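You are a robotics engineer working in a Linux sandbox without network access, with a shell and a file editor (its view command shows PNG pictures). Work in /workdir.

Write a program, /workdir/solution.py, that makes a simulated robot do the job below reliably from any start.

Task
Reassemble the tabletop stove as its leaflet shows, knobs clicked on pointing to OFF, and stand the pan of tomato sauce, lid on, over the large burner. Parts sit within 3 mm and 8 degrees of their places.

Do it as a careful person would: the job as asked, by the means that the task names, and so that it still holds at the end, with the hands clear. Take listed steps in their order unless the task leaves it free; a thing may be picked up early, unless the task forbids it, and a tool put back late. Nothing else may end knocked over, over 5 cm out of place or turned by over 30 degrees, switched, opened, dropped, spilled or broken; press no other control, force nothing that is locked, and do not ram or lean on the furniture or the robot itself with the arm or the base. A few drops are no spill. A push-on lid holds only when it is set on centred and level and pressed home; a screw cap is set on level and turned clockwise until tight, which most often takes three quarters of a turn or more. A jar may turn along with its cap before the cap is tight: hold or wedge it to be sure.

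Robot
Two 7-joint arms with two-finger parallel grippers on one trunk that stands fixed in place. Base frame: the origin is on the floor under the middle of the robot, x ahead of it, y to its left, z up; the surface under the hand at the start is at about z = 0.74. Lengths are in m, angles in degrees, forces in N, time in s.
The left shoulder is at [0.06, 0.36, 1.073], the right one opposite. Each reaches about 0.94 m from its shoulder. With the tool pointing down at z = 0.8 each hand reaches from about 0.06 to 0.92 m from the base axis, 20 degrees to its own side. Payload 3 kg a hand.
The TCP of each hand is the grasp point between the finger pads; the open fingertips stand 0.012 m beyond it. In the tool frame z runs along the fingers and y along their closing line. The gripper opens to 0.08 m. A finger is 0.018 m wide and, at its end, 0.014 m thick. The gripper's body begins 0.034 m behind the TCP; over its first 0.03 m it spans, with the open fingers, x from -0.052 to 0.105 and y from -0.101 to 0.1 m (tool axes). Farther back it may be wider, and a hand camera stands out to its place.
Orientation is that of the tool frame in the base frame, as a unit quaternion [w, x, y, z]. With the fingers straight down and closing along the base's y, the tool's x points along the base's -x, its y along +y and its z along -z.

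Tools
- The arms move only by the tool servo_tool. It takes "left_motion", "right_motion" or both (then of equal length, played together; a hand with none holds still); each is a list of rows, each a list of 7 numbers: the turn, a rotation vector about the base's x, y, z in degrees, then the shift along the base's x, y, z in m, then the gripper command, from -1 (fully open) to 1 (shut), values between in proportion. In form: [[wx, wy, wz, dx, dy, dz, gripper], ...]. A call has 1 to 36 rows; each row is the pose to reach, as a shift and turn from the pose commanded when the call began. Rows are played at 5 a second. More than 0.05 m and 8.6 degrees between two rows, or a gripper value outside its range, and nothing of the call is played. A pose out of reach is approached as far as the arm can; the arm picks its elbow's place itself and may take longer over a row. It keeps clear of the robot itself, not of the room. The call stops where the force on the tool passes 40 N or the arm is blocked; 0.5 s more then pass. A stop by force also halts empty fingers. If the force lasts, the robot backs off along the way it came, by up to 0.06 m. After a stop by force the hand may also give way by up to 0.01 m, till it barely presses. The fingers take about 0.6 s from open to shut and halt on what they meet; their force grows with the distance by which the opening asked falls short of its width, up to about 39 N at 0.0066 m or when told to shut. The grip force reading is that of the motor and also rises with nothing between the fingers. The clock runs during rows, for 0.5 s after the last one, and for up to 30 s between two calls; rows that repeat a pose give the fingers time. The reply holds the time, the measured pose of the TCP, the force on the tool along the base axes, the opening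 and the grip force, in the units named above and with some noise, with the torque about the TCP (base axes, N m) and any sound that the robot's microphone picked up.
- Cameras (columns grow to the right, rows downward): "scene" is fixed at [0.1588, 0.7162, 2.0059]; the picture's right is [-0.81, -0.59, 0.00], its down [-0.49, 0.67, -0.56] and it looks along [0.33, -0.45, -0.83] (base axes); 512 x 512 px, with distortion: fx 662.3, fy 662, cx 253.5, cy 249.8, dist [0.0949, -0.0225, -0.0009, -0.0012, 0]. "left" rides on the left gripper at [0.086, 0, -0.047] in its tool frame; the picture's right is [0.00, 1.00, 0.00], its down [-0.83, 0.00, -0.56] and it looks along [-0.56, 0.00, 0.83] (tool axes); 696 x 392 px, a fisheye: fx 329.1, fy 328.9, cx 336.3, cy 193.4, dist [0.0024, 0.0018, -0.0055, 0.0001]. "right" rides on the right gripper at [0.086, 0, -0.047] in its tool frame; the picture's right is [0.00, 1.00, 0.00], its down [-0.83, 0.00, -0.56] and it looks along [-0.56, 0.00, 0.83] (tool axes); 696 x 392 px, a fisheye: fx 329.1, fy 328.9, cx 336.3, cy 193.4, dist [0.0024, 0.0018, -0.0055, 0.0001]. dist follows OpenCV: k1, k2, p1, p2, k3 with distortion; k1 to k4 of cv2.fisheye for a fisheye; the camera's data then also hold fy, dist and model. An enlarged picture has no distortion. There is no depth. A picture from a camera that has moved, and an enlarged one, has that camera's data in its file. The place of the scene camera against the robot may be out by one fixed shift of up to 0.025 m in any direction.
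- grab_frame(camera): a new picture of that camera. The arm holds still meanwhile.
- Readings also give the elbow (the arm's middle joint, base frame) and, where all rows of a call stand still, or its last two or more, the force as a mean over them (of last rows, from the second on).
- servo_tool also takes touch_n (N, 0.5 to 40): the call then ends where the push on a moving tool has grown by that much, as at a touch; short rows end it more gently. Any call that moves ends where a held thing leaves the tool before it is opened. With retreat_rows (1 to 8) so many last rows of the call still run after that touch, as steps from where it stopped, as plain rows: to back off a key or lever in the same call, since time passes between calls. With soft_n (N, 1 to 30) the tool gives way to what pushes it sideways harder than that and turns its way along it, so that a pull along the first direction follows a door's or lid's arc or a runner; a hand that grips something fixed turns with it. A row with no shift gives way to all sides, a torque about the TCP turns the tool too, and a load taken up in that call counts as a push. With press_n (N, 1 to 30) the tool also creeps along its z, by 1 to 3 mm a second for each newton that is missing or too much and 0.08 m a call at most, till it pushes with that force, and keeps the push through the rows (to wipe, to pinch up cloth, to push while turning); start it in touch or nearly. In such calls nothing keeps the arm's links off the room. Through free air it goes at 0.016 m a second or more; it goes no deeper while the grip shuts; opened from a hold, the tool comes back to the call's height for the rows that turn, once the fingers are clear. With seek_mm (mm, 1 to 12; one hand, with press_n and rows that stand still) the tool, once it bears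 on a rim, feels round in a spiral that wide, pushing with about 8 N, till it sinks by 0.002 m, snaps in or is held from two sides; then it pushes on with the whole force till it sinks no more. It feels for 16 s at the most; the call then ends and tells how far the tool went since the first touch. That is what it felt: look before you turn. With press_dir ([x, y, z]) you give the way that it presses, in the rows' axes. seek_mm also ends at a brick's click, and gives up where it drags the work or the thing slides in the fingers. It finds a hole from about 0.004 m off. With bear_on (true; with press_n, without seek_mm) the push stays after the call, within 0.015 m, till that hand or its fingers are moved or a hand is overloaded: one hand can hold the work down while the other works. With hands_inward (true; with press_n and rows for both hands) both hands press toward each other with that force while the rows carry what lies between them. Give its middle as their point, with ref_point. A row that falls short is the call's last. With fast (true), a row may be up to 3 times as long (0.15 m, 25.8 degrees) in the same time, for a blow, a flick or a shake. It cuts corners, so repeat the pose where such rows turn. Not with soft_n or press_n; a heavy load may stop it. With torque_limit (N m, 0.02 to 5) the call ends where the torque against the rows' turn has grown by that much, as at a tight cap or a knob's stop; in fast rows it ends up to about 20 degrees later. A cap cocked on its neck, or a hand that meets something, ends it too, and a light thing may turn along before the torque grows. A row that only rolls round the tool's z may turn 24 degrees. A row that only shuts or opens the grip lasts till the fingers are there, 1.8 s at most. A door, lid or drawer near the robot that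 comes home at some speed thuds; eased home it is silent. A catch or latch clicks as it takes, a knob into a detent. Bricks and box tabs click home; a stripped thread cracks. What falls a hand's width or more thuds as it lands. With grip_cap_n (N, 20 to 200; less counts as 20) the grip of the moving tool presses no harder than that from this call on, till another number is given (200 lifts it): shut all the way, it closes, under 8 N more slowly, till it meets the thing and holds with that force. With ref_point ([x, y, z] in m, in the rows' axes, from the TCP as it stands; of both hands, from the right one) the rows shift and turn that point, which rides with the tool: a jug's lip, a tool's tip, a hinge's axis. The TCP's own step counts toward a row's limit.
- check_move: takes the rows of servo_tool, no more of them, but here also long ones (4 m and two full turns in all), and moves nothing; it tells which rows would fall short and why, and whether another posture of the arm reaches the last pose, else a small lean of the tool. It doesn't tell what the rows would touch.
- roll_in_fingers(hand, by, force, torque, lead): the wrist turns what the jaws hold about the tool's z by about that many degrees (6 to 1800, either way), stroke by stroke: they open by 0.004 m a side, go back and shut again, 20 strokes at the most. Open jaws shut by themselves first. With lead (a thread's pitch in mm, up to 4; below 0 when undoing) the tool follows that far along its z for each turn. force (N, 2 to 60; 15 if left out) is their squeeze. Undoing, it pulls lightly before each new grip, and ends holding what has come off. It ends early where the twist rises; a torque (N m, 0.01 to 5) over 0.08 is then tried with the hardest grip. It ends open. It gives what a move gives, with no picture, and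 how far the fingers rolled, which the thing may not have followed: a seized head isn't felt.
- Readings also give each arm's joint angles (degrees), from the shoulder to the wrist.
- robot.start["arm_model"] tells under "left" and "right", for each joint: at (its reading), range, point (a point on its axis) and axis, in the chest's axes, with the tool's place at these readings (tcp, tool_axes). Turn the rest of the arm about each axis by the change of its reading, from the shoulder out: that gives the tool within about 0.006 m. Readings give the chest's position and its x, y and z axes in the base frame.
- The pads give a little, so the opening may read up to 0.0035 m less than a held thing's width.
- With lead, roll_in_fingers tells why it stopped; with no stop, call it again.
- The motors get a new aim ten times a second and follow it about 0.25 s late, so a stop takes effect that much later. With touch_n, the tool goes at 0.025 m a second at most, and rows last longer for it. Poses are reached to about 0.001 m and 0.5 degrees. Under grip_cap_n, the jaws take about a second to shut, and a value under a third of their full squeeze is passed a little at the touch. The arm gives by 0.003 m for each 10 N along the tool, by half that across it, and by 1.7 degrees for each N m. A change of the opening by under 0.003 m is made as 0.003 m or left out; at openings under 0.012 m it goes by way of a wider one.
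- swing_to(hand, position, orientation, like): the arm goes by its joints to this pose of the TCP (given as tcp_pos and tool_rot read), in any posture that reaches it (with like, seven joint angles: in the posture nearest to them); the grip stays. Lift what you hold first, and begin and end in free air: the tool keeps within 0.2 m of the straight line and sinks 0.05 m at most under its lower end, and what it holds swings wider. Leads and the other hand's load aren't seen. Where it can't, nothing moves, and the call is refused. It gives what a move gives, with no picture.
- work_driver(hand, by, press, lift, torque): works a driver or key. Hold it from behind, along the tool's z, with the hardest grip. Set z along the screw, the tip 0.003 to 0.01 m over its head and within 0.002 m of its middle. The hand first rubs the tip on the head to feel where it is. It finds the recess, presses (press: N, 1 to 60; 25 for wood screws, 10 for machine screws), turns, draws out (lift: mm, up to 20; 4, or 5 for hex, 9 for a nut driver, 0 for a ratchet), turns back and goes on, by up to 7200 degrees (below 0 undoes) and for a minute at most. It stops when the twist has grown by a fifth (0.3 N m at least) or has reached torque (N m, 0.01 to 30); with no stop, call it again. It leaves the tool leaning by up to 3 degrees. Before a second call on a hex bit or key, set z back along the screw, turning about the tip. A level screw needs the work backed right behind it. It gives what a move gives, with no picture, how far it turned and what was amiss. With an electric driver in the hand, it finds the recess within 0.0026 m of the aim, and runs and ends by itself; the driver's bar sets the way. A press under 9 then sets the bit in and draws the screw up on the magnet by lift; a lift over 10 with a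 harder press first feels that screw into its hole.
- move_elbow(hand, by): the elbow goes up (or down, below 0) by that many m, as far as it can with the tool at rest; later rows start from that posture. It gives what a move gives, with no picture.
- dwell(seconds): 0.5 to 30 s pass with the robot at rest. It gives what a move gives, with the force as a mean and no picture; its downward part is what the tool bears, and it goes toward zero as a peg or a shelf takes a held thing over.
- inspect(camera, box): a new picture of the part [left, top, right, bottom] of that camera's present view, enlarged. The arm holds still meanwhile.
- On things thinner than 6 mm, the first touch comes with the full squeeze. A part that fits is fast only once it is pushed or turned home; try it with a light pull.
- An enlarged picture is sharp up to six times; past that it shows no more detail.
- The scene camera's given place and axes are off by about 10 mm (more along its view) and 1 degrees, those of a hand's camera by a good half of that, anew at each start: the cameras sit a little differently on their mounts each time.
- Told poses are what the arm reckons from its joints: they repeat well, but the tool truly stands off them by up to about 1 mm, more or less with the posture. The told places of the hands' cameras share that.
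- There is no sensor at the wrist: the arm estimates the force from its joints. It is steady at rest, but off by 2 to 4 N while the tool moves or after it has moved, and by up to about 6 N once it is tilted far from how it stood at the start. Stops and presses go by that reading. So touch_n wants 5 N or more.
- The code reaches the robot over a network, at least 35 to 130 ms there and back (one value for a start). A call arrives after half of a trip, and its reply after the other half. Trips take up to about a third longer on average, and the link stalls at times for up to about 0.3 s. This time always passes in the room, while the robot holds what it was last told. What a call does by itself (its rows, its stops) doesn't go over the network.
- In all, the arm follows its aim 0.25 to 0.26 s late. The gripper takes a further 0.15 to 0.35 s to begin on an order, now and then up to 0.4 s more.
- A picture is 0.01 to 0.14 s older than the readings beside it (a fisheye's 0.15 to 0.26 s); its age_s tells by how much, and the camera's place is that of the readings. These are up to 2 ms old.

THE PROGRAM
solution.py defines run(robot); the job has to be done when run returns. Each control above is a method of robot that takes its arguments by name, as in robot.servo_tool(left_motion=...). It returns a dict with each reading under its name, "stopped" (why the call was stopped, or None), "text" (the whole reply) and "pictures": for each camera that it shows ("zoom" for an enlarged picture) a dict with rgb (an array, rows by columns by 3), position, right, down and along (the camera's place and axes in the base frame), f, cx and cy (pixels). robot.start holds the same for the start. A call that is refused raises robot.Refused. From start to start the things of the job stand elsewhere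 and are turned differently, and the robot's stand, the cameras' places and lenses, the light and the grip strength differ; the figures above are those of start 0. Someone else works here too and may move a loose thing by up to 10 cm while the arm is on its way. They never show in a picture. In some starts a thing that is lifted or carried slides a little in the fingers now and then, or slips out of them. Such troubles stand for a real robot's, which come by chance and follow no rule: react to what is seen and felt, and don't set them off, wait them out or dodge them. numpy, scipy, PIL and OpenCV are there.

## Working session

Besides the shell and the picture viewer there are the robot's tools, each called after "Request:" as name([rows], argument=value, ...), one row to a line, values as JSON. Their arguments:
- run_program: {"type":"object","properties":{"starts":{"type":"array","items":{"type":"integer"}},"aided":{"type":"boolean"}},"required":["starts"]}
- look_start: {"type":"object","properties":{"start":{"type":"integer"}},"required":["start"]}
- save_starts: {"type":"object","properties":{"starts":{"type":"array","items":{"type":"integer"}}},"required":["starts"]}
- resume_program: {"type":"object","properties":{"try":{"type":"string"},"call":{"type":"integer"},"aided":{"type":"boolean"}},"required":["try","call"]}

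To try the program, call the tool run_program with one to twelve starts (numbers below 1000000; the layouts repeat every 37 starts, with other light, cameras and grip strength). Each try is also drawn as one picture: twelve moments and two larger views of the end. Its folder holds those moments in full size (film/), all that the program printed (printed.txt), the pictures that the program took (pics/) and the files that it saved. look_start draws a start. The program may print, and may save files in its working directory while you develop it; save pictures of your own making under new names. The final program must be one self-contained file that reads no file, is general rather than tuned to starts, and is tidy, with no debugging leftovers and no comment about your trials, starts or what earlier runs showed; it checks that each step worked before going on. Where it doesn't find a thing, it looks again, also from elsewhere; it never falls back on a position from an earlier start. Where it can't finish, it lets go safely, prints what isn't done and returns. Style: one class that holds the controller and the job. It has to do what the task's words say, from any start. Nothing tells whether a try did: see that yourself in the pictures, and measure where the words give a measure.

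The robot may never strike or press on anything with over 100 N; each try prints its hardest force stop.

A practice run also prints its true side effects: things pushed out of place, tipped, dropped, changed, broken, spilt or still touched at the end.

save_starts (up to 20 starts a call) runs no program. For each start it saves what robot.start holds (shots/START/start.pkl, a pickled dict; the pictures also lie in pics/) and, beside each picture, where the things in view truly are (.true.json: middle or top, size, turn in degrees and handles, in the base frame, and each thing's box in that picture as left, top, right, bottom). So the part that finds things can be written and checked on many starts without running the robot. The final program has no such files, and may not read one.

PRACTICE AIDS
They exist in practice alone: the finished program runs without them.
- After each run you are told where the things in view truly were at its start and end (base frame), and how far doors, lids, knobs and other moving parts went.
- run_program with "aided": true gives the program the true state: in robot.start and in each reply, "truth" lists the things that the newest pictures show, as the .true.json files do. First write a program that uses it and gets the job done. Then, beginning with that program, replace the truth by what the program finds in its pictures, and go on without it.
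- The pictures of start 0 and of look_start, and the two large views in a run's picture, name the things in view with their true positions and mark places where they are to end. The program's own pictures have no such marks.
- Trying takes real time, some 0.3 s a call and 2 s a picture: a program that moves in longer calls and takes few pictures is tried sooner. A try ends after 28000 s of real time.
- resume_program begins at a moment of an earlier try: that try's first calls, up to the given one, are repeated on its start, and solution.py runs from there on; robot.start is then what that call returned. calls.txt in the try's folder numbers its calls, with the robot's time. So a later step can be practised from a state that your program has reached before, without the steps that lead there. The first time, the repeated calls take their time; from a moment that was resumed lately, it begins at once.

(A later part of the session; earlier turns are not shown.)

```bash
cd /workdir && cat src/a_geometry.py src/b_vision.py
```

```text
"""Reassemble the tabletop stove as its leaflet shows and stand the lidded pan over the large burner.

Every part is found and measured with the hand cameras, by fitting the outline of its shape to
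the pictures. Poses are 4 x 4 matrices in the base frame; lengths are in m, angles in degrees.
A hand's frame sits at its TCP, with z toward the wrist, y along the closing line and the camera
on its -x side. A stance is a pose as (x, y, z, yaw, pitch, roll).
"""
from contextlib import suppress
from itertools import pairwise, product
from types import SimpleNamespace as Record

import cv2
import numpy as np
from numpy.linalg import inv, norm
from scipy.optimize import least_squares, linear_sum_assignment
from scipy.spatial.transform import Rotation

MM = 0.001
TABLE = 0.74
HANDS = ("left", "right")
UP = np.array([0.0, 0.0, 1.0])


# ---------------------------------------------------------------- poses

def frame(x=0.0, y=0.0, z=0.0, yaw=0.0, pitch=0.0, roll=0.0):
    """The pose, or array of poses, turned by yaw about z, then by roll about its own x and by pitch about its own y."""
    x, y, z, *angles = np.broadcast_arrays(x, y, z, yaw, pitch, roll)
    (c, cp, cr), (s, sp, sr), zero = np.cos(np.radians(angles)), np.sin(np.radians(angles)), np.zeros(x.shape)
    rows = [c * cp - s * sr * sp, -s * cr, c * sp + s * sr * cp, x,
            s * cp + c * sr * sp, c * cr, s * sp - c * sr * cp, y,
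            -cr * sp, sr, cr * cp, z, zero, zero, zero, zero + 1]
    return np.stack(rows, -1).reshape(x.shape + (4, 4))


def stance_of(pose):
    yaw = np.arctan2(-pose[..., 0, 1], pose[..., 1, 1])
    pitch = np.arctan2(-pose[..., 2, 0], pose[..., 2, 2])
    roll = np.arcsin(np.clip(pose[..., 2, 1], -1, 1))
    return np.concatenate([pose[..., :3, 3], np.degrees(np.stack([yaw, pitch, roll], -1))], -1)


def frame_of(stance):
    return frame(*np.moveaxis(stance, -1, 0))


def raised(pose, height, up=UP):
    return frame(*height * up) @ pose


def way_out(hand_pose):
    """The steepest direction in which open fingers can leave a part."""
    closing = hand_pose[:3, 1]
    return unit(UP - closing[2] * closing)


def twisted(twist):
    """The pose given by a shift and a rotation vector (radians)."""
    pose = frame(*twist[:3])
    pose[:3, :3] = Rotation.from_rotvec(twist[3:]).as_matrix()
    return pose


def twist_of(pose):
    return np.r_[pose[:3, 3], Rotation.from_matrix(pose[:3, :3]).as_rotvec()]


def apply(pose, points):
    """The points as placed by a pose, or by each of an array of poses."""
    shift = pose[:3, 3] if pose.ndim == 2 else pose[..., None, :3, 3]
    return points @ np.swapaxes(pose[..., :3, :3], -1, -2) + shift


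def unit(vectors):
    return vectors / (norm(vectors, axis=-1, keepdims=True) + 1e-12)


def wrap(angle, period=360):
    return (angle + period / 2) % period - period / 2


def ramp(values, low, high):
    return np.clip((values - low) / (high - low), 0, 1)


def tilt_of(pose):
    return np.degrees(np.arccos(np.clip(pose[..., 2, 2], -1, 1)))


# ---------------------------------------------------------------- shapes (their measures in mm)

def ring(radius, z, bore=0.0, top=None, at=(0, 0), marked=False):
    """An upright cylinder, cone or tube. The edges of a marked solid show inside the outline too."""
    return Record(radius=radius * MM, top=(top or radius) * MM, bore=bore * MM, z=np.multiply(z, MM),
                  pose=frame(at[0] * MM, at[1] * MM), marked=marked)


def bar(x, y, z, turn=0.0, marked=False):
    return Record(radius=None, x=np.multiply(x, MM), y=np.multiply(y, MM), z=np.multiply(z, MM),
                  pose=frame(yaw=turn), marked=marked)


def both_sides(x, y, z, **options):
    return [bar(x, y, z, **options), bar(x, (-y[1], -y[0]), z, **options)]


def placed(solids, pose):
    return [Record(**{**vars(solid), "pose": pose @ solid.pose}) for solid in solids]


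def crown_shape(r):
    return [ring(r, (0, 14), bore=7.7, marked=True), ring(r - 6.9, (14, 18.6), bore=7.7, top=r - 7.8, marked=True),
            *both_sides((-r - 8.7, 1 - r), (3.3, 6.1), (0, 5.3), marked=True)]


def burner_shape(r, y):
    return [ring(52.4, (1.6, 1.6), at=(BURNER_X, y), marked=True),
            ring(r - 2.05, (4.1, 15.1), bore=7.4, at=(BURNER_X, y), marked=True),
            ring(2.25, (3.7, 27.5), at=(BURNER_X - r - 5.5, y), marked=True)]


def spindle_shape(y):
    return [ring(7, (1.6, 1.6), at=(SPINDLE_X, y), marked=True), ring(2.92, (1.6, 13), at=(SPINDLE_X, y), marked=True),
            ring(3.85, (0, 0), at=(-74.1, y + 23.9), marked=True), ring(1.7, (0, 0), at=(-95.85, y + 13.5), marked=True)]


def hand_shape(gap):
    half = gap / MM / 2
    return [*both_sides((-9, 9), (half, half + 14), (-12, 0)), *both_sides((-10, 10), (half, half + 19), (0, 14)),
            *both_sides((-11, 11), (half, half + 27), (14, 34)),
            bar((-22, 22), (-102, 102), (34, 70)), bar((-30, 30), (-102, 102), (70, 110)),
            bar((30, 53), (-20, 20), (46, 88)), ring(21, (47, 92), at=(-97, 0)), ring(48, (110, 250))]


# The stove's frame lies in the middle of its top, with x toward its rear.
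STOVE_HEIGHT = 50 * MM
BURNER_X, SPINDLE_X = 28, -74
SIZES = {"large": (30, 145), "medium": (25, 0), "small": (20, -145)}  # radius of the crown, y of the burner
BURNERS = {size: burner_shape(r, y) for size, (r, y) in SIZES.items()}
SPINDLES = {size: spindle_shape(y) for size, (r, y) in SIZES.items()}
FITTINGS = [solid for size in SIZES for solid in BURNERS[size] + SPINDLES[size]]
STOVE = [bar((-105, 105), (-220, 220), (-50, 0))] + FITTINGS

# A part's frame lies in the middle of its underside.
SHAPES = {
    "stove": STOVE,
    "tube": [ring(6.95, (0.1, 29.2), bore=4.4, marked=True)],
    **{f"{size} crown": crown_shape(r) for size, (r, _) in SIZES.items()},
    **{f"{size} cap": [ring(r - 0.17, (0, 8.5))] for size, (r, _) in SIZES.items()},
    "knob": [ring(15.9, (0, 12.15)), bar((-14.25, 14.25), (-5.5, 5.5), (12.15, 23.5)),
             bar((0, 13.1), (-1.6, 1.6), (25, 25), marked=True)],
    "stand": [ring(60.35, (0, 6.9), bore=53.7)] + [
        bar(x, (-2.8, 2.8), z, turn) for turn in (45, 135, 225, 315)
        for x, z in (((54.6, 61), (6.9, 47)), ((18.4, 57.4), (44.4, 51)))],
    "pan": [ring(70.95, (21.4, 44.5), bore=66.7, marked=True), ring(68, (0, 21.4), top=70.95),
            bar((71, 91.5), (-8, 8), (35, 36.5)), bar((91.5, 178.7), (-9, 9), (28, 41))],
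    "lid": [ring(71.55, (4.2, 8.1), bore=62.2), ring(13.75, (25.2, 36.8))],
}


def upended(solid, pose):
    """The other pose in which a plain cylinder fills the same room."""
    return pose @ frame(z=solid.z.sum(), pitch=180)


def edges(solids, eye=None, spacing=2 * MM):
    """Points along the edges of the solids, their tangents, and whether they are marked."""
    points, tangents, marked = [], [], []
    for solid in solids:
        lines, circles = [], []
        if solid.radius:
            circles = [(solid.radius, solid.z[0]), (solid.top, solid.z[1])]
            circles += [(solid.bore, z) for z in solid.z if solid.bore]
            if eye is not None:
                x, y, _ = apply(inv(solid.pose), eye)
                spread = np.arccos(min(1, solid.radius / np.hypot(x, y)))
                for angle in np.arctan2(y, x) + np.array([-spread, spread]):
                    lines.append([(r * np.cos(angle), r * np.sin(angle), z) for r, z in circles[:2]])
        else:
            lines += [[(x, y, z) for x in solid.x] for y in solid.y for z in solid.z]
            lines += [[(x, y, z) for y in solid.y] for x in solid.x for z in solid.z]
            lines += [[(x, y, z) for z in solid.z] for x in solid.x for y in solid.y]
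        own = []
        for r, z in dict.fromkeys(circles):
            angle = np.linspace(0, 2 * np.pi, int(np.clip(2 * np.pi * r / spacing, 20, 96)), endpoint=False)
            c, s = np.cos(angle), np.sin(angle)
            own.append(np.c_[r * c, r * s, z + 0 * c, -s, c, 0 * c])
        for start, end in np.array(lines):
            count = min(int(norm(end - start) / spacing + 0.5), 24)
            steps = (np.arange(count)[:, None] + 0.5) / max(count, 1)
            own.append(np.c_[start + steps * (end - start), np.tile(unit(end - start), (count, 1))])
        own = np.vstack(own)
        points.append(apply(solid.pose, own[:, :3]))
        tangents.append(own[:, 3:] @ solid.pose[:3, :3].T)
        marked.append(np.full(len(own), solid.marked))
    return np.vstack(points), np.vstack(tangents), np.concatenate(marked)


def first_hit(solids, eye, points):
    """How far the rays from the eye through the points run before they meet a solid."""
    def slab(start, way, limits):
        one, other = (limits[0] - start) / way, (limits[1] - start) / way
        return np.minimum(one, other), np.maximum(one, other)

    def disc(start, way, radius):
        a, b = way[0] ** 2 + way[1] ** 2, start[:2] @ way[:2]
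        square = b * b - a * (start[:2] @ start[:2] - radius ** 2)
        root = np.sqrt(np.maximum(square, 0))
        return np.where(square > 0, (-b - root) / a, np.inf), (root - b) / a

    rays, nearest = unit(points - eye).T, np.full(len(points), np.inf)
    for solid in solids:
        start, way = (eye - solid.pose[:3, 3]) @ solid.pose[:3, :3], solid.pose[:3, :3].T @ rays + 1e-12
        enter, leave = slab(start[2], way[2], solid.z)
        if solid.radius:
            spans = [disc(start, way, min(solid.radius, solid.top))]
        else:
            spans = [slab(start[0], way[0], solid.x), slab(start[1], way[1], solid.y)]
        for into, out in spans:
            enter, leave = np.maximum(enter, into), np.minimum(leave, out)
        if solid.radius and solid.bore:
            into, out = disc(start, way, solid.bore)
            enter = np.where((into < enter) & (enter < out), out, enter)
        nearest = np.minimum(nearest, np.where((0 < enter) & (enter <= leave), enter, np.inf))
    return nearest


def skin(solids, spacing):
    """Points that cover the undersides and flanks of the solids."""
    points = []
    for solid in solids:
        limits = [(-solid.radius, solid.radius)] * 2 if solid.radius else [solid.x, solid.y]
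        step = spacing * (1 + solid.z[0] / 0.04) if solid.z[0] > 0 else spacing
        axes = [np.linspace(low, high, int((high - low) / step) + 2) for low, high in [*limits, solid.z]]
        grid = np.stack(np.meshgrid(*axes, indexing="ij"), -1)
        outer = np.ones(grid.shape[:3], bool)
        outer[1:-1, 1:-1, 1:] = False
        own = grid[outer]
        if solid.radius:
            own[:, :2] = unit(own[:, :2]) * abs(own[:, :2]).max(1, keepdims=True)
        points.append(apply(solid.pose, own))
    return np.vstack(points)


# ---------------------------------------------------------------- the arms

SHOULDERS = {"left": np.array([0.06, 0.36, 1.073]), "right": np.array([0.06, -0.36, 1.073])}
WRIST_TURN = {"left": (-209, 119), "right": (-119, 209)}  # of the hand's yaw against the forearm
UPPER_ARM, FOREARM, FOREARM_BEND = 0.3266, 0.3928, np.radians(12)
LEAST_SLACK = -0.3  # beyond this an arm does not get there


def posture(hand, poses):
    """How the arm takes these poses with its elbow up.

    Gives the hand's yaw counted the way the wrist turns, the places of wrist and elbow, and the
    slack: the least distance from a limit of the arm, in steps of 10 mm or 8 degrees.
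    """
    shoulder, up, stance = SHOULDERS[hand], poses[..., :3, 2], stance_of(poses)
    flange = poses[..., :3, 3] + 0.207 * up
    offset = unit((flange - shoulder) * [1, 1, 0])
    upright = tilt_of(poses) < 3
    for _ in range(6):
        wrist = flange - 0.088 * offset - shoulder
        reach, level = norm(wrist, axis=-1), unit(wrist * [1, 1, 0])
        bend = np.arccos(np.clip((reach ** 2 + FOREARM ** 2 - UPPER_ARM ** 2) / (2 * reach * FOREARM), -1, 1))
        slope = (np.arcsin(wrist[..., 2] / reach) - bend)[..., None]
        forearm = level * np.cos(slope - FOREARM_BEND) + np.sin(slope - FOREARM_BEND) * [0, 0, 1]
        along = (forearm * up).sum(-1)
        offset = np.where(upright[..., None], level, unit(forearm - along[..., None] * up))
    elbow = shoulder + wrist - FOREARM * (level * np.cos(slope) + np.sin(slope) * [0, 0, 1])
    low, high = WRIST_TURN[hand]
    middle = (low + high) / 2
    turn = -np.degrees(np.arctan2((offset * poses[..., :3, 1]).sum(-1), (offset * poses[..., :3, 0]).sum(-1)))
    turn = middle + wrap(turn - middle)
    heading = np.degrees(np.arctan2(level[..., 1], level[..., 0])) + turn
    kink = np.where(upright, 90, np.degrees(np.arccos(np.clip(-along, -1, 1))))
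    outward = np.where((offset * level).sum(-1) > 0.2, np.inf, -1)
    slack = np.min([(0.716 - reach) / 0.01, (reach - 0.235) / 0.01, (high - 4 - turn) / 8, (turn - low - 4) / 8,
                    (kink - 22) / 8, outward], 0)
    return Record(yaw=heading + wrap(stance[..., 3] - heading), wrist=shoulder + wrist, elbow=elbow, slack=slack)


def stance_for(hand, pose):
    stance = stance_of(pose)
    stance[..., 3] = posture(hand, pose).yaw
    return stance


# ---------------------------------------------------------------- seeing

MOUNT = frame(-0.086, 0, 0.047, 0, 55.8) @ np.array([[0, 0, 1, 0], [1, 0, 0, 0], [0, 1, 0, 0], [0, 0, 0, 1.0]])
RESTING = (5 * MM, 5 * MM, 1 * MM, 0.1, 0.1, 20)  # how far a pose may be off: x, y, z and the turns about them
SEATED = (3 * MM, 3 * MM, 1 * MM, 2, 2, 5)
ANYHOW = (5 * MM, 5 * MM, 5 * MM, 10, 10, 10)
IN_HAND = (1 * MM, 0.7 * MM, 1.5 * MM, 1.5, 4, 4)


def view_of(picture, hand_pose, mount, gap):
    """A hand camera's picture, as logarithms of brightness and colour, with what it takes to measure in it."""
    rgb = picture["rgb"].astype(np.float32)
    red, green, blue = np.moveaxis(np.log(rgb + 0.12 * rgb.mean() + 2), -1, 0)
    fisheye = picture.get("model") == "fisheye"
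    return Record(image=np.dstack([(red + green + blue) / 3, 1.2 * (red - blue), 1.2 * (red - green)]), rgb=picture["rgb"],
                  focal=np.array([picture["f"], picture.get("fy", picture["f"])]),
                  centre=np.array([picture["cx"], picture["cy"]]) - ((0.55, 0.8) if fisheye else 0.5),
                  lens=np.array(picture["dist"][:4]) if fisheye else None,
                  hand=hand_pose, camera=hand_pose @ mount, fingers=hand_shape(gap)[:6], blurred={})


def project(view, points):
    local = (points - view.camera[:3, 3]) @ view.camera[:3, :3]
    if view.lens is None:
        return local[..., :2] / np.maximum(local[..., 2:], 1e-3) * view.focal + view.centre
    off_axis = norm(local[..., :2], axis=-1, keepdims=True) + 1e-9
    angle = np.minimum(np.arctan2(off_axis, local[..., 2:]), 1.5)
    angle = angle * np.polyval([*view.lens[::-1], 1], angle ** 2)
    return local[..., :2] / off_axis * angle * view.focal + view.centre


def in_picture(view, pixels):
    height, width = view.image.shape[:2]
    inside = ((pixels > 3) & (pixels < (width - 4, height - 4))).all(-1)
    return inside if view.lens is None else inside & (norm(pixels - view.centre, axis=-1) < 0.47 * width)


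def pixel_size(view, point):
    return norm(point - view.camera[:3, 3]) / view.focal[0]


def sample(view, points, blur=0.0):
    """The picture's values at a two-way array of points, blurred over that many pixels."""
    level = int(round(2 * np.log2(max(blur, 0.7))))
    if level not in view.blurred:
        view.blurred[level] = cv2.GaussianBlur(view.image, (0, 0), 2 ** (level / 2))
    pixels = project(view, points).astype(np.float32)
    return cv2.remap(view.blurred[level], pixels[..., 0], pixels[..., 1], cv2.INTER_LINEAR,
                     borderMode=cv2.BORDER_REPLICATE)


def outline(view, solids, pose, others=()):
    """The points of a shape's edges that the view should show, and the direction across the edge at each."""
    camera = view.camera[:3, 3]
    eye = apply(inv(pose), camera)
    points, tangents, marked = edges(solids, eye)
    across = unit(np.cross(tangents, points - eye))
    beside = first_hit(solids, eye, np.vstack([points, points + 0.4 * MM * across, points - 0.4 * MM * across]))
    straight, left, right = beside.reshape(3, -1)
    keep = (straight > norm(points - eye, axis=1) - 0.4 * MM) & (marked | np.isinf(left) | np.isinf(right))
    points, across = apply(pose, points[keep]), across[keep] @ pose[:3, :3].T
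    keep = in_picture(view, project(view, points))
    for other, other_pose in [(view.fingers, view.hand), *others]:
        if keep.any():
            both = np.vstack([points[keep] + 0.8 * MM * across[keep], points[keep] - 0.8 * MM * across[keep]])
            hit = first_hit(other, apply(inv(other_pose), camera), apply(inv(other_pose), both))
            keep[keep] = (hit > norm(both - camera, axis=1) - 2 * MM).reshape(2, -1).all(0)
    return points[keep], across[keep]


def contrast(view, points, across, step):
    """From 0 to 1, how clear an edge the picture has at these points."""
    step = max(step, pixel_size(view, points.reshape(-1, 3).mean(0)))
    blur = 0.5 * step / pixel_size(view, points.reshape(-1, 3).mean(0))
    change = norm(sample(view, points + step * across, blur) - sample(view, points - step * across, blur), axis=-1)
    return change ** 2 / (change ** 2 + 0.25 ** 2)


def best_shift(views, solids, pose, reach, others=(), axes=np.eye(3)[:2]):
    """The pose, slid along two axes by up to reach to where its outline meets most edges."""
    steps = np.linspace(-reach, reach, 25)
    shifts = np.stack(np.meshgrid(steps, steps), -1).reshape(-1, 1, 2) @ axes
    score = -norm(shifts[:, 0], axis=1) / reach * 0.01
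    for view in views:
        points, across = outline(view, solids, pose, others)
        every = len(points) // 200 + 1
        if len(points):
            score += contrast(view, points[::every] + shifts, across[::every], reach / 12).mean(1)
    return frame(*shifts[score.argmax(), 0]) @ pose


def best_turn(views, solids, pose, turns, others=()):
    """The pose, turned by that of the angles at which its outline meets most edges."""
    def score(turn):
        total = 0
        for view in views:
            points, across = outline(view, solids, pose @ frame(yaw=turn), others)
            if len(points):
                total += (contrast(view, points[None], across, 0.8 * MM) - 0.3).sum()
        return total
    return pose @ frame(yaw=max(turns, key=score))


def edge_offsets(view, points, across, reach):
    """How far across from each point the picture's edge lies, and from 0 to 1 how clear it is."""
    pixel = pixel_size(view, points.mean(0))
    step = max(reach / 12, 0.7 * pixel)
    count = max(int(round(reach / step)), 4)
    offsets = np.arange(-count - 1, count + 2) * step
    profile = sample(view, points[:, None] + offsets[:, None] * across[:, None], 0.8 * step / pixel)
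    slope = norm(profile[:, 2:] - profile[:, :-2], axis=-1)
    offsets, rows = offsets[1:-1], np.arange(len(points))
    peaks = np.pad((slope[:, 1:-1] >= slope[:, :-2]) & (slope[:, 1:-1] > slope[:, 2:]), ((0, 0), (1, 1)))
    best = (peaks * np.sqrt(slope) * np.exp(-0.8 * (offsets / offsets[-1]) ** 2))[:, 1:-1].argmax(1) + 1
    before, peak, after = (slope[rows, best + i] for i in (-1, 0, 1))
    fine = np.clip(0.5 * (after - before) / np.maximum(2 * peak - before - after, 1e-6), -0.5, 0.5)
    return offsets[best] + fine * step, peaks[rows, best] * peak ** 2 / (peak ** 2 + 0.06 ** 2)


def fit(views, solids, pose, spread=RESTING, others=(), reaches=(2.5, 1.5, 1.0, 0.7, 0.5), pivot=None):
    """Settle a shape's outline onto the edges in the views.

    The spread tells how far the pose may be off, along and about the axes of the pivot (level ones
    at the shape if there is none). Gives the pose, the share of the outline that was found, the number
    of points looked for, and the information that the pictures hold about the pose.
    """
    pivot = frame(*pose[:3, 3]) if pivot is None else pivot
    prior = np.diag(np.r_[spread[:3], np.radians(spread[3:])] ** -2)
    shape_in_pivot, twist = inv(pivot) @ pose, np.zeros(6)
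    for reach in np.multiply(reaches, MM):
        rows, offsets, clear, noise = [np.zeros((0, 6))], [[]], [[]], [[]]
        moved = pivot @ twisted(twist)
        for view in views:
            points, across = outline(view, solids, moved @ shape_in_pivot, others)
            if len(points):
                offset, strength = edge_offsets(view, points, across, reach)
                way = across @ moved[:3, :3]
                rows.append(np.c_[way, np.cross(apply(inv(moved), points), way)])
                offsets.append(offset)
                clear.append(strength)
                noise.append(np.full(len(points), max(0.2 * reach, 0.6 * pixel_size(view, points.mean(0)))))
        rows, offsets, clear, noise = (np.concatenate(part) for part in (rows, offsets, clear, noise))
        change = np.zeros(6)
        for scale in (3, 2, 1, 1, 1):
            miss = (offsets - rows @ change) / noise
            weighted = rows.T * clear / (1 + (miss / scale) ** 2) / noise ** 2 / 8
            information = weighted @ rows
            change = np.linalg.solve(information + prior, weighted @ offsets - prior @ twist)
        twist += change
    found = (clear * np.exp(-(miss / 3) ** 2)).sum() / max(len(clear), 1)
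    return Record(pose=pivot @ twisted(twist) @ shape_in_pivot, found=found, points=len(clear), information=information)


def fit_held(view, kind, hold):
    """Fit a part between the fingers, where it may have slid down, swivelled or turned since it was last seen."""
    solids = SHAPES[kind]
    best = fit([view], solids, view.hand @ hold, IN_HAND, pivot=view.hand)
    to_beat, axes = best.found + 0.08, np.array([UP, 0.25 * view.hand[:3, 0]])
    for swivel in range(-18, 19, 6):
        guess = best_shift([view], solids, raised(view.hand, -3 * MM) @ frame(pitch=swivel) @ hold, 6 * MM, axes=axes)
        other = fit([view], solids, guess, IN_HAND, pivot=view.hand)
        if other.found > to_beat and other.points > 0.8 * best.points:
            best, to_beat = other, other.found
    if "crown" in kind:
        other = fit([view], solids, best_turn([view], solids, best.pose, range(-15, 16)), IN_HAND, pivot=view.hand)
        if other.found > best.found + 0.025:
            best = other
    return best


def fit_stove(view, guess):
    """Fit the stove in the view of a camera whose place on its mount is not known well yet."""
    guesses = [best_shift([view], FITTINGS, frame(z=height * MM) @ guess, 0.03) for height in range(-18, 19, 6)]
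    fits = [fit([view], FITTINGS, pose, (0.01, 0.01, 0.01, 1, 1, 3), reaches=(5, 4, 3, 2.5, 1.5, 1, 0.7, 0.5)) for pose in guesses]
    return max(fits, key=lambda one: one.found)


def calibrate(views, fits):
    """The correction to a camera's mount that makes all views agree on where the stove is, and that pose."""
    play = np.diag(np.r_[[0.25 * MM] * 3, [np.radians(0.06)] * 3] ** 2)
    weights = [np.linalg.cholesky(inv(inv(one.information + np.eye(6)) + play)).T for one in fits]

    def misfit(x):
        correction, stove = twisted(x[:6]), fits[0].pose @ twisted(x[6:])
        seen = [view.camera @ correction @ inv(view.camera) @ one.pose for view, one in zip(views, fits)]
        errors = [weight @ twist_of(inv(stove) @ pose) for weight, pose in zip(weights, seen)]
        level = np.r_[(stove[2, 3] - TABLE - STOVE_HEIGHT) / (0.3 * MM), stove[2, :2] / 0.002]
        return np.concatenate([*errors, level, x[:6] / 0.02])

    result = least_squares(misfit, np.zeros(12), loss="soft_l1", f_scale=2.0, x_scale=1e-3)
    return twisted(result.x[:6]), fits[0].pose @ twisted(result.x[6:]), np.sqrt(np.mean(result.fun ** 2))
```

```bash
cd /workdir && cat src/c_room.py src/d_find.py src/e_plan.py
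```

```text
# ---------------------------------------------------------------- keeping clear

CELL = 2 * MM
MAP_CORNER, MAP_SHAPE = np.array([0.3, -0.72]), (395, 730)
MARGINS = np.array([2, 4, 7, 11, 18]) * MM
COUNTER_Y, COUNTER_TOP, WALL_X = -0.675, 0.92, 1.07
LEAFLET_SLOPE, LEAFLET_HEIGHT, CLUTTER_HEIGHT = 2.15, 0.29, 0.025
BOWS = (0, 0.05, 0.1, 0.17, 0.25, 0.33, -0.1)
TURN_STRETCHES = ((0, 1), (0.15, 0.85), (0.3, 0.7), (0.1, 0.6), (0.4, 0.9))
LEAN_STRETCHES = ((0, 1), (0.25, 0.75))


def footprints(shapes):
    """A map of the heights that the shapes reach."""
    heights = np.zeros(MAP_SHAPE, np.float32)
    pieces = [apply(pose, edges([solid], spacing=6 * MM)[0] if solid.radius else skin([solid], 1.0))
              for solids, pose in shapes for solid in solids]
    for piece in sorted(pieces, key=lambda points: points[:, 2].max()):
        corners = np.round((piece[:, 1::-1] - MAP_CORNER[::-1]) / CELL * 16).astype(np.int32)
        cv2.fillConvexPoly(heights, cv2.convexHull(corners), float(piece[:, 2].max()), shift=4)
    return heights


def relief(shapes, clutter):
    """Maps of the height of all that stands on and by the table, one grown by each of the margins."""
    x, y = MAP_CORNER[:, None, None] + CELL * np.indices(MAP_SHAPE)
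    heights = np.max([footprints(shapes), (TABLE + clutter) * (clutter > 0), COUNTER_TOP * (y < COUNTER_Y), 2 * (x > WALL_X)], 0)
    cells = np.arange(-9, 10) * CELL
    return [cv2.dilate(heights.astype(np.float32), np.uint8(np.hypot(cells[:, None], cells) <= margin + 1e-6)) + 0.7 * margin
            for margin in MARGINS]


def cells_under(points):
    """The indices into a flattened map of the cells that the points lie over."""
    rows, columns = (np.clip(np.rint((points[..., i] - MAP_CORNER[i]) / CELL), 0, MAP_SHAPE[i] - 1) for i in (0, 1))
    return (rows * MAP_SHAPE[1] + columns).astype(int)


def heights_under(heights, points):
    return heights.take(cells_under(points))


def clearance(maps, poses, points):
    """For each pose, the widest margin that all its points keep; 0 if they keep none."""
    kept = np.zeros(len(poses))
    for batch in np.array_split(np.arange(len(poses)), len(poses) * len(points) // 50000 + 1):
        placed = apply(poses[batch], points)
        cells, z = cells_under(placed), placed[..., 2]
        for margin, heights in zip(MARGINS, maps):
            kept[batch[(z > heights.take(cells)).all(1)]] = margin
    return kept


def routes(hand, start, goal, maps, points):
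    """Ways between two stances: up, over everything, down. Each leg is an array of stances.

    The ways bow toward the shoulder by different amounts, and turn and lean the hand over different stretches.
    """
    along = np.linspace(0, 1, 41)[:, None]
    for leaning, turning, bow in product(LEAN_STRETCHES, TURN_STRETCHES, BOWS):
        over = start + (goal - start) * np.c_[along, along, along, ramp(along, *turning), ramp(along, *leaning), along]
        over[:, :2] -= bow * np.sin(np.pi * along) * unit(over[:, :2] - SHOULDERS[hand][:2])
        placed = apply(frame_of(over), points)
        floor = np.maximum(heights_under(maps[-1], placed), TABLE + 0.015)
        needed = over[:, 2] + (floor - placed[..., 2]).max(1)
        over[:, 2] = np.linspace(max(start[2], needed.max()), max(goal[2], needed.max()), len(over))
        legs = [np.linspace(start, over[0], 5), over, np.linspace(over[-1], goal, 5)]
        slack = posture(hand, frame_of(np.vstack(legs))).slack
        short = min(0.5, slack[0], slack[-1]) - slack.min()
        cost = 10 * max(short, 0) + abs(bow) + 2 * max(needed.max() - 0.93, 0) - 0.1 * (np.ptp(turning) + np.ptp(leaning) - 2)
        yield Record(legs=legs, cost=cost, reachable=slack.min() > min(LEAST_SLACK, slack[0] - 0.1))


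def best_route(*request):
    found = []
    for route in routes(*request):
        found.append(route)
        if len(found) % len(BOWS) == 0 and min(route.cost for route in found) < 0.5:
            break
    return min(found, key=lambda route: route.cost)


# ---------------------------------------------------------------- finding things

COLOURS = ("grey", "dark", "pale", "brass", "red")

# What gives each kind away from above: a ring of a colour, with its height and radii in mm, and the least score.
LOOKS = {"tube": ("brass", 14, 0, 6, 0.25), "knob": ("dark", 11, 0, 16, 0.25), "stand": ("dark", 4, 53, 61, 0.18),
         "pan": ("red", 21, 0, 62, 0.12), "lid": ("grey", 7, 62, 72, 0.35),
         **{f"{size} crown": ("pale", 14, 8, r, 0.17) for size, (r, _) in SIZES.items()},
         **{f"{size} cap": ("dark", 8, 0, r, 0.35) for size, (r, _) in SIZES.items()}}
SYMMETRY = {"knob": 360, "stand": 90, "pan": 360, **{f"{size} crown": 360 for size in SIZES}}  # the others are round


def least_found(kind):
    """The share of its outline that a part shows at the least, where it truly is."""
    return 0.52 if "crown" in kind else 0.68 if kind == "knob" else 0.62


def colours(values, wood):
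    """From 0 to 1, how much of each colour a picture's values have, against those of the bare table."""
    bright, warm, red = np.moveaxis(values - wood, -1, 0)
    grey, dim, red = ramp(-warm, 0.15, 0.4), ramp(-bright, 0.35, 0.65), ramp(red, 0.35, 0.6)
    return dict(zip(COLOURS, (grey, grey * dim, grey * (1 - dim), ramp(warm, 0.12, 0.4) * (1 - red), red)))


def top_view(view, height, corner, shape, cell, shapes=()):
    """The picture laid out on a level plane, x down its rows, and how well it shows each place there."""
    points = np.dstack([*(np.reshape(corner, (2, 1, 1)) + cell * np.indices(shape)), np.full(shape, height)])
    hidden = np.zeros(view.image.shape[:2], np.uint8)
    for solids, pose, rim in [*((*shape, 7) for shape in shapes), (view.fingers, view.hand, 41)]:
        own = np.zeros_like(hidden)
        for solid in solids:
            cv2.fillConvexPoly(own, cv2.convexHull(project(view, apply(pose, edges([solid])[0])).astype(np.int32)), 1)
        hidden |= cv2.dilate(own, np.ones((rim, rim)))
    pixels = project(view, points).astype(np.float32)
    shown = in_picture(view, pixels) & (cv2.remap(hidden, pixels[..., 0], pixels[..., 1], cv2.INTER_NEAREST) == 0)
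    steepness = unit(view.camera[:3, 3] - points)[..., 2]
    values = sample(view, points, 0.5 * cell / pixel_size(view, np.r_[view.camera[:2, 3], height]))
    return values, (shown * (steepness > 0.35) * steepness ** 4).astype(np.float32)


def spot_stove(view):
    """The likeliest pose of the stove in a view: a pale top with three dark burners on the wood."""
    cell, corner, height = 5 * MM, np.array([0.2, -0.65]), TABLE + STOVE_HEIGHT
    image, shown = top_view(view, height, corner, (160, 230), cell)
    image[shown == 0] = np.median(image[shown > 0], 0)
    grid = np.dstack([*(np.indices((111, 111)) - 55) * cell, np.zeros((111, 111))])
    best = Record(score=-1)
    for yaw in np.arange(-45, 46, 3):
        x, y, _ = np.moveaxis(apply(frame(yaw=-yaw), grid), -1, 0) / MM
        beyond = np.maximum(abs(x) - 105, abs(y) - 220)
        burner = np.min([np.hypot(x - BURNER_X, y - at) for _, at in SIZES.values()], 0)
        patterns = [(1, beyond > 0, beyond < 35), (0, np.digitize(burner, (23, 52)), beyond < -5)]
        score = sum(cv2.matchTemplate(np.ascontiguousarray(image[..., channel]), pattern.astype(np.float32),
                                      cv2.TM_CCOEFF_NORMED, mask=mask.astype(np.float32)).clip(-1, 1)
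                    for channel, pattern, mask in patterns)
        peak = np.unravel_index(np.nan_to_num(score, nan=-1).argmax(), score.shape)
        if score[peak] > best.score:
            best = Record(score=score[peak], pose=frame(*corner + cell * np.add(peak, 55), height, yaw))
    return best.pose


def table_colours(view, height, shapes):
    """Maps of the colours that a view shows at a height over the table, and of how well it shows them."""
    values, shown = top_view(view, TABLE + height, MAP_CORNER, MAP_SHAPE, CELL, shapes)
    seen = values[shown > 0]
    counts, bins = np.histogram(seen[:, 1], np.arange(0.5, 1.5, 0.05))
    wood = np.median(seen[abs(seen[:, 1] - bins[counts.argmax()]) < 0.15], 0)
    return colours(values, wood), shown


def hints(views, kind, shapes, count, level=0.0):
    """The places on the table, or at a level over it, that look most like a kind of part, with their scores from 0 to 1."""
    colour, height, inner, outer, _ = LOOKS[kind]
    maps = [table_colours(view, level + height * MM, shapes) for view in views]
    shown = sum(weights for _, weights in maps)
    likeness = sum(found[colour] * weights for found, weights in maps) / (shown + 1e-6)
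    around = max(outer + 10, 36)
    cells = np.arange(-around, around + 1, CELL / MM)
    radius = np.hypot(cells[:, None], cells)
    score, found = np.zeros(MAP_SHAPE, np.float32), []
    for weight, low, high in ((1, inner, outer), (-2, outer + 2, around), (-0.7, inner - 10, inner - 2)):
        kernel = ((low <= radius) & (radius <= high)).astype(np.float32)
        kernel /= max(kernel.sum(), 1)
        score += weight * cv2.filter2D(likeness, -1, kernel) / np.maximum(cv2.filter2D(np.sign(shown), -1, kernel), 0.6)
    for _ in range(count):
        peak = np.unravel_index(score.argmax(), score.shape)
        if score[peak] > 0.2:
            found.append((score[peak], MAP_CORNER + CELL * np.array(peak)))
        cv2.circle(score, peak[::-1], int((outer + 6) * MM / CELL), 0, -1)
    return found


def clutter(views, shapes):
    """A map of the heights of whatever else is on the table.

    Small things are taken to be low; large ones, like a leaflet, to lean back from their near edge.
    """
    maps = [table_colours(view, 4 * MM, shapes) for view in views]
    foreign = np.array([np.where(shown > 0, found["grey"] + found["brass"] + found["red"], np.nan) for found, shown in maps])
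    y = MAP_CORNER[1] + CELL * np.arange(MAP_SHAPE[1])
    taken = np.uint8((np.fmin.reduce(foreign) > 0.5) & (y > COUNTER_Y + 0.03))
    taken = cv2.morphologyEx(taken, cv2.MORPH_OPEN, np.ones((3, 3)))
    large = cv2.morphologyEx(cv2.morphologyEx(taken, cv2.MORPH_CLOSE, np.ones((7, 7))), cv2.MORPH_OPEN, np.ones((25, 50)))
    depth = np.cumsum(np.maximum.accumulate(large), axis=0) * CELL
    return np.maximum(taken * CLUTTER_HEIGHT, np.minimum(depth * LEAFLET_SLOPE, LEAFLET_HEIGHT))


def settle(views, kind, pose, others, reach=8 * MM):
    """Fit a part that stands within reach of a pose, however it is turned."""
    solids = SHAPES[kind]
    round_part = [solid for solid in solids if solid.radius]
    pose = best_shift(views, round_part, pose, reach, others)
    if kind in SYMMETRY:
        pose = fit(views, round_part, pose, others=others, reaches=(2.5, 1.5)).pose
        pose = best_turn(views, solids, pose, np.arange(0, SYMMETRY[kind], 2 if kind == "pan" else 5), others)
    return fit(views, solids, pose, others=others)


def best_views(views, point, shapes, count=3):
    """The nearest of the views that show a point."""
    def shows(view):
        eye = view.camera[:3, 3]
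        return in_picture(view, project(view, point)) and all(
            first_hit(solids, apply(inv(pose), eye), apply(inv(pose), point[None]))[0] > norm(point - eye)
            for solids, pose in [(view.fingers, view.hand), *shapes])
    return sorted(filter(shows, views), key=lambda view: norm(point - view.camera[:3, 3]))[:count]


def strange_edges(view, point, shapes):
    """A map of the edges in a view that the known shapes do not explain, each as a vector of twice its angle."""
    scale = MM / pixel_size(view, point)
    down, right = np.gradient(2 * scale * cv2.GaussianBlur(view.image, (0, 0), 0.6 * scale), axis=(0, 1))
    field = np.dstack([(right ** 2 - down ** 2).sum(-1), (2 * right * down).sum(-1)])
    field = (field / (norm(field, axis=-1, keepdims=True) + 0.2 ** 2)).astype(np.float32)
    for solids, pose in shapes:
        for pixel in project(view, outline(view, solids, pose)[0]).astype(int):
            cv2.circle(field, pixel.tolist(), int(1.8 * scale + 1), 0, -1)
    return field


def edge_match(views, fields, solids, poses):
    """For each pose, how well the edges of a shape line up with those in the fields, all of them alike."""
    points, tangents, _ = edges(solids)
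    body, chosen = solids[0], np.linspace(0, len(points) - 1, 64).astype(int)
    points, tangents = apply(poses, points[chosen]), tangents[chosen] @ np.swapaxes(poses[:, :3, :3], 1, 2)
    levels = np.linspace(*body.z, int(8 * np.ptp(body.z) / body.radius))
    axis, middles = poses[:, None, :3, 2], apply(poses, np.outer(levels, UP))
    tangents = np.hstack([tangents, axis.repeat(len(levels), 1)])
    score = np.zeros(len(poses))
    for view, field in zip(views, fields):
        flanks = middles + body.radius * (-1) ** np.arange(len(levels))[:, None] * unit(np.cross(axis, middles - view.camera[:3, 3]))
        starts = np.hstack([points, flanks]).astype(np.float32)
        pixels = project(view, starts).astype(np.float32)
        x, y = np.moveaxis(unit(project(view, starts + MM * tangents) - pixels), -1, 0)
        seen = cv2.remap(field, pixels[..., 0], pixels[..., 1], cv2.INTER_NEAREST)
        score += np.sqrt((seen[..., 0] * (y * y - x * x) - seen[..., 1] * 2 * x * y).mean(1).clip(0))
    return score


def fit_anyhow(views, kind, poses, shapes):
    """Fit a part that lies near one of these poses; it counts as found as far as the worst view of it agrees."""
    solids = SHAPES[kind]
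    body = [solid for solid in solids if solid.radius or kind == "knob"]

    def others(pose):
        return [shape for shape in shapes if shape[0] is STOVE or norm((shape[1] - pose)[:3, 3]) < 0.15]

    def agreement(solids, pose):
        singles = [fit([view], solids, pose, IN_HAND, others(pose), reaches=(0.7,)) for view in views]
        shares = [single.found for single in singles if single.points > 30]
        return (np.mean(shares) + min(shares)) / 2 if len(shares) > 1 else 0

    poses = [fit(views, body, pose, ANYHOW, others(pose)).pose for pose in poses]
    pose = max(poses, key=lambda pose: agreement(body, pose))
    if len(solids) == 1 and tilt_of(pose) > 90:
        pose = upended(*solids, pose)
    pose = best_turn(views, solids, pose, np.arange(0, SYMMETRY.get(kind, 1), 5), others(pose))
    pose = fit(views, solids, pose, ANYHOW, others(pose)).pose
    return Record(pose=pose, found=agreement(solids, pose))


def locate(views, kind, point, shapes, seats, reach=0.13):
    """Fit a part that has come to rest, however it lies: round a point, on one of its seats, or where its colour shows."""
    solids, random = SHAPES[kind], np.random.default_rng(0)
    heights, points = np.maximum(footprints(shapes), TABLE), skin(solids, 0.015)
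    steps, size = np.array([4, 3, 2.5, 2, 1.5, 1.2, 1, 0.8]) * MM, np.ptp(points, axis=0).max() / 2
    sharp = [strange_edges(view, point, shapes) for view in views]
    fields = [[cv2.GaussianBlur(field, (0, 0), 0.6 * step / pixel_size(view, point)) for view, field in zip(views, sharp)]
              for step in steps]

    def dropped(middle, reach, count, tilts):
        x, y = middle[:2, None] + random.uniform(-reach, reach, (2, count))
        bearing, turn = random.uniform(0, 360, (2, count))
        poses = frame(x, y, 0, bearing, random.uniform(*tilts, count)) @ frame(yaw=turn)
        placed = apply(poses, points)
        poses[:, 2, 3] = (heights_under(heights, placed) - placed[..., 2]).max(1)
        return poses[np.argsort(-edge_match(views, fields[0], solids, poses))[:40]]

    def shaken(poses):
        for step, blurred in zip(steps, fields):
            shakes = random.normal(0, step, (6, len(poses), 30)) * np.r_[0, np.ones(29)]
            tries = poses[:, None] @ frame(*shakes[:3], *np.degrees(shakes[3:] / size))
            score = edge_match(views, blurred, solids, tries.reshape(-1, 4, 4)).reshape(-1, 30)
            poses = tries[np.arange(len(poses)), score.argmax(1)][np.argsort(-score.max(1))[:int(0.72 * len(poses)) + 1]]
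        return poses[:8]

    ranges = ((0, 0), (0, 10), (5, 20), (15, 30), (25, 50), (40, 90), (90, 90), (90, 180))
    groups = [shaken(np.vstack([dropped(point, reach, 10000, tilts) for tilts in ranges]))]
    groups += [[seat, *shaken(dropped(seat[:3, 3], 0.02, 2000, (0, 25)))] for seat in seats]
    if size < 0.02:
        spots = [spot for level in (0, STOVE_HEIGHT) for _, spot in hints(views, kind, shapes, 3, level)
                 if norm(spot - point[:2]) < 0.22]
        groups += [shaken(dropped(spot, 0.025, 4000, tilts)) for spot in spots for tilts in ((0, 0), (90, 90))]
    return max((fit_anyhow(views, kind, poses, shapes) for poses in groups), key=lambda found: found.found)


# ---------------------------------------------------------------- choosing grips

HOVER = 0.07
FINGER_PLAY = 8 * MM  # how much wider than a part the fingers come down
FROM_TIP = frame(-9 * MM, 0, 12 * MM)  # the hand's frame as seen from the fingertips' lower edge when it leans
LITTLE_CARE = 0.25
PITCHES = (-8, -4, 0, 4, 8, 12, 16, 20, 25, 30, 35, 40)
SIDELONG = (64, 67, 70)  # pitches from which the hand can also take a part that lies on its side


def grips(width, low, yaws=(0,), cost=0.0, pitches=PITCHES, at=(0, 0), stiff=1.0, lead=0):
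    """Ways to hold a part: the hand's poses in the part's frame, and what each costs.

    The fingers close on a width at a spot given by radius and bearing, their lowest corner low above
    the part's underside. The stiffer the grip, the less the hand likes to lean; when it does, it
    bears on the part up to lead nearer to that corner. These lengths are in mm.
    """
    yaw, pitch = (np.ravel(values) for values in np.meshgrid(yaws, pitches))
    lean = np.sin(np.radians(pitch))
    tip = frame(at[0] * MM, 0, (low + (9 - lead * abs(lean)) * abs(lean)) * MM, yaw, pitch)
    return Record(width=width * MM, poses=frame(yaw=at[1]) @ tip @ frame(-lead * MM * lean, 0, 12 * MM),
                  cost=cost + stiff * ((pitch - 3) / 25) ** 2)


def crown_grips(r):
    """Best is a grip that shows the fork to the camera, and none may pinch the fork itself."""
    beside = np.arange(-50, 51, 10)
    return [grips(2 * r, 2, beside), grips(2 * r, 2, beside + 180, cost=6), grips(2 * r, 7, np.arange(0, 360, 10), cost=12),
            grips(2 * r, 1.5, np.arange(125, 236, 5), cost=10, pitches=(28, 31, 34, 37), lead=-6)]


GRIPS = {
    "tube": [grips(14, 14.5, lead=10), grips(14, 17, (0, 180), cost=12, at=(5, 0)), grips(14, 12, cost=30, pitches=SIDELONG)],
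    **{f"{size} crown": crown_grips(r) for size, (r, _) in SIZES.items()},
    **{f"{size} cap": [grips(2 * r, 1.5, stiff=2, lead=10), grips(2 * r, 4, cost=8)] for size, (r, _) in SIZES.items()},
    "knob": [grips(11.2, 15.2, (0, 180)), grips(28.5, 15.2, (-90, 90), cost=3),
             grips(31.8, 2.5, np.arange(0, 360, 15), cost=30, pitches=SIDELONG)],
    "stand": [grips(6, 40.5, (180,), at=(40, 45)), grips(6, 40.5, cost=0.5, pitches=(*PITCHES, 50, 60, 70), at=(40, 45))],
    "pan": [grips(20, 16, pitches=(33,), at=(92, 0), stiff=0)],
    "lid": [grips(27.5, 23)],
}


def effort(hand, poses, width, maps):
    """What it costs to have the open hand at these poses, infinite where it cannot be, and its yaw there."""
    arm, lifted = posture(hand, poses), posture(hand, raised(poses, HOVER))
    slack = np.minimum(arm.slack, lifted.slack)
    able = (slack > 0) & (abs(arm.yaw - lifted.yaw) < 1)
    able[able] = clearance(maps, frame(*arm.wrist[able].T), skin([ring(45, (-45, 0))], 0.02)) > 0
    corners = skin(hand_shape(width + FINGER_PLAY), 0.02)
    able[able] = (apply(poses[able], corners)[..., 2] > TABLE - 1.5 * MM + 6 * MM * (corners[:, 2] > 0.03)).all(1)
    room = clearance(maps, poses[able], skin(hand_shape(width + FINGER_PLAY), 4 * MM))
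    sight = clearance(maps, poses[able], np.linspace(MOUNT[:3, 3], (-0.035, 0, 0.01), 12))
    cost = np.full(slack.shape, np.inf)
    cost[able] = np.where(room > 0, 3 * MM / (room + 1e-9), np.inf) + 1.5 * (sight == 0)
    return cost + np.maximum(2 - slack, 0) ** 2 / 3, arm.yaw


def load_points(kind, hold, gap):
    """Points that cover a hand and the part that it holds."""
    return np.vstack([skin(hand_shape(gap), 6 * MM), apply(hold, skin(SHAPES[kind], 6 * MM))])


def plan_carry(kind, origin, target, maps, care=1.0):
    """The best way to take a part from one pose to another in one grip: the hand and its two poses.

    The less care the target calls for, the less it matters how good the grip is.
    """
    turns = frame(yaw=np.arange(0, 360, SYMMETRY.get(kind, 10)))
    options = []
    for hand, ways in product(HANDS, GRIPS[kind]):
        takes, puts = (pose @ turns @ ways.poses[:, None] for pose in (origin, target))
        (take, take_yaw), (put, put_yaw) = (effort(hand, poses, ways.width, maps) for poses in (takes, puts))
        cost = care * ways.cost[:, None, None] + take[:, :, None] + put[:, None] + abs(take_yaw[:, :, None] - put_yaw[:, None]) / 200
        cost += norm(target[:3, 3] - origin[:3, 3])
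        for way, i, j in zip(*np.unravel_index(np.argsort(cost, None)[:4], cost.shape)):
            options.append(Record(cost=cost[way, i, j], hand=hand, width=ways.width, take=takes[way, i], put=puts[way, j],
                                  origin=origin, target=target, turn=turns[j] @ inv(turns[i])))
    for option in sorted((option for option in options if option.cost < np.inf), key=lambda option: option.cost):
        ends = [stance_for(option.hand, raised(pose, 0.03)) for pose in (option.take, option.put)]
        if best_route(option.hand, *ends, maps, load_points(kind, inv(option.take) @ origin, option.width)).reachable:
            return option
    return Record(cost=np.inf)


def roomy(kind, poses, maps):
    """Those of the poses in which a part has plenty of room round it."""
    return poses[clearance(maps, raised(poses, 0.013), skin(SHAPES[kind], 6 * MM)) == MARGINS[-1]]


def table_spots(kind, yaw, origin, maps):
    """Spots on the table for a part: at its origin, and some free ones that are handy for the arms."""
    grid = frame(*np.meshgrid(np.arange(0.4, 0.8, 0.02), np.arange(-0.5, 0.45, 0.02)), TABLE, yaw).reshape(-1, 4, 4)
    spots, handy = [np.r_[origin[:2, 3], TABLE]], (0.42, origin[1, 3] / 2, TABLE)
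    for spot in sorted(roomy(kind, grid, maps)[:, :3, 3], key=lambda spot: norm(spot - handy)):
        if len(spots) < 6 and norm(spots - spot, axis=1).min() > 0.12:
            spots.append(spot)
    return spots


def plan_stopover(kind, origin, target, spots, maps):
    """The best carry to one of the spots from where one more carry gets the part to its target."""
    best = Record(cost=np.inf)
    for spot in spots:
        second = plan_carry(kind, spot, target, maps)
        if second.cost < best.cost:
            first = plan_carry(kind, origin, spot, maps, LITTLE_CARE)
            if first.cost + second.cost < best.cost:
                best = Record(**{**vars(first), "cost": first.cost + second.cost})
    return best


def best_push(poses, cost, results, maps):
    """The best of the runs of poses that shut fingers could follow, with the hand for it and its result."""
    options = []
    for hand in HANDS:
        own, yaw = effort(hand, poses, -FINGER_PLAY, maps)
        own = np.where(abs(np.diff(yaw)).max(1) < 90, own.max(1) + cost, np.inf)
        options.append(Record(cost=own.min(), hand=hand, poses=poses[own.argmin()], result=results[own.argmin()]))
    return min(options, key=lambda option: option.cost)


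def plan_swing(pan, turn, maps, maps_with_pan):
    """The best way to push the pan's handle round by an angle."""
    side = np.sign(turn)
    radius, slant, pitch = (np.ravel(values) for values in np.meshgrid(
        np.arange(90, 165, 10) * MM, np.arange(-50, 51, 10), np.arange(1, 41, 3)))
    # The fingers' lowest edge passes 8 mm under the handle's top, 4 mm clear of its side.
    clear = (13 + 14 * abs(np.sin(np.radians(slant))) + 8 * np.tan(np.radians(pitch))) * MM
    ways = frame(radius, -side * clear, 33 * MM, side * 90 + slant, pitch) @ FROM_TIP
    poses = pan @ frame(yaw=np.linspace(0, turn + 2 * side, 6)) @ ways[:, None]
    cost = 15 * (0.16 - radius) + abs(slant) / 40 + pitch / 50
    cost[clearance(maps_with_pan, raised(poses[:, 0], 8 * MM), skin(hand_shape(0), 4 * MM)) == 0] = np.inf
    return best_push(poses, cost, [pan @ frame(yaw=turn)] * len(poses), maps)


def plan_draw(pan, maps):
    """The best way to draw the pan nearer, the fingers hooked just inside its rim and well above the sauce."""
    bearings = np.arange(120, 241, 15)
    toward = frame(*pan[:3, 3], bearings)
    poses = toward[:, None] @ frame(np.linspace(45, 100, 6) * MM, 0, 35 * MM, 0, 20) @ FROM_TIP
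    results = toward @ frame(39 * MM) @ inv(toward) @ pan
    free = clearance(maps, results, skin(SHAPES["pan"], 6 * MM)) > 0
    return best_push(poses, np.where(free, abs(bearings - 180) / 60, np.inf), results, maps)


def plan_push(pan, maps, maps_with_pan):
    """The way to push the pan so that a hand can take it by its handle, if it needs that and there is one."""
    turns, (ways,) = np.arange(-60, 61, 3), GRIPS["pan"]
    poses = pan @ frame(yaw=turns) @ ways.poses[0]
    cost = np.min([effort(hand, poses, ways.width, maps)[0] for hand in HANDS], 0) + abs(turns) / 60 + 0.8 * (turns != 0)
    best = turns[cost.argmin()] if cost.min() < np.inf else 0
    plans = [plan_swing(pan, turn, maps, maps_with_pan) for turn in (best, 0.7 * best, 0.4 * best) if abs(turn) >= 3]
    if cost[turns == 0] == np.inf:
        plans.append(plan_draw(pan, maps))
    return next((plan for plan in plans if plan.cost < np.inf), None)
```

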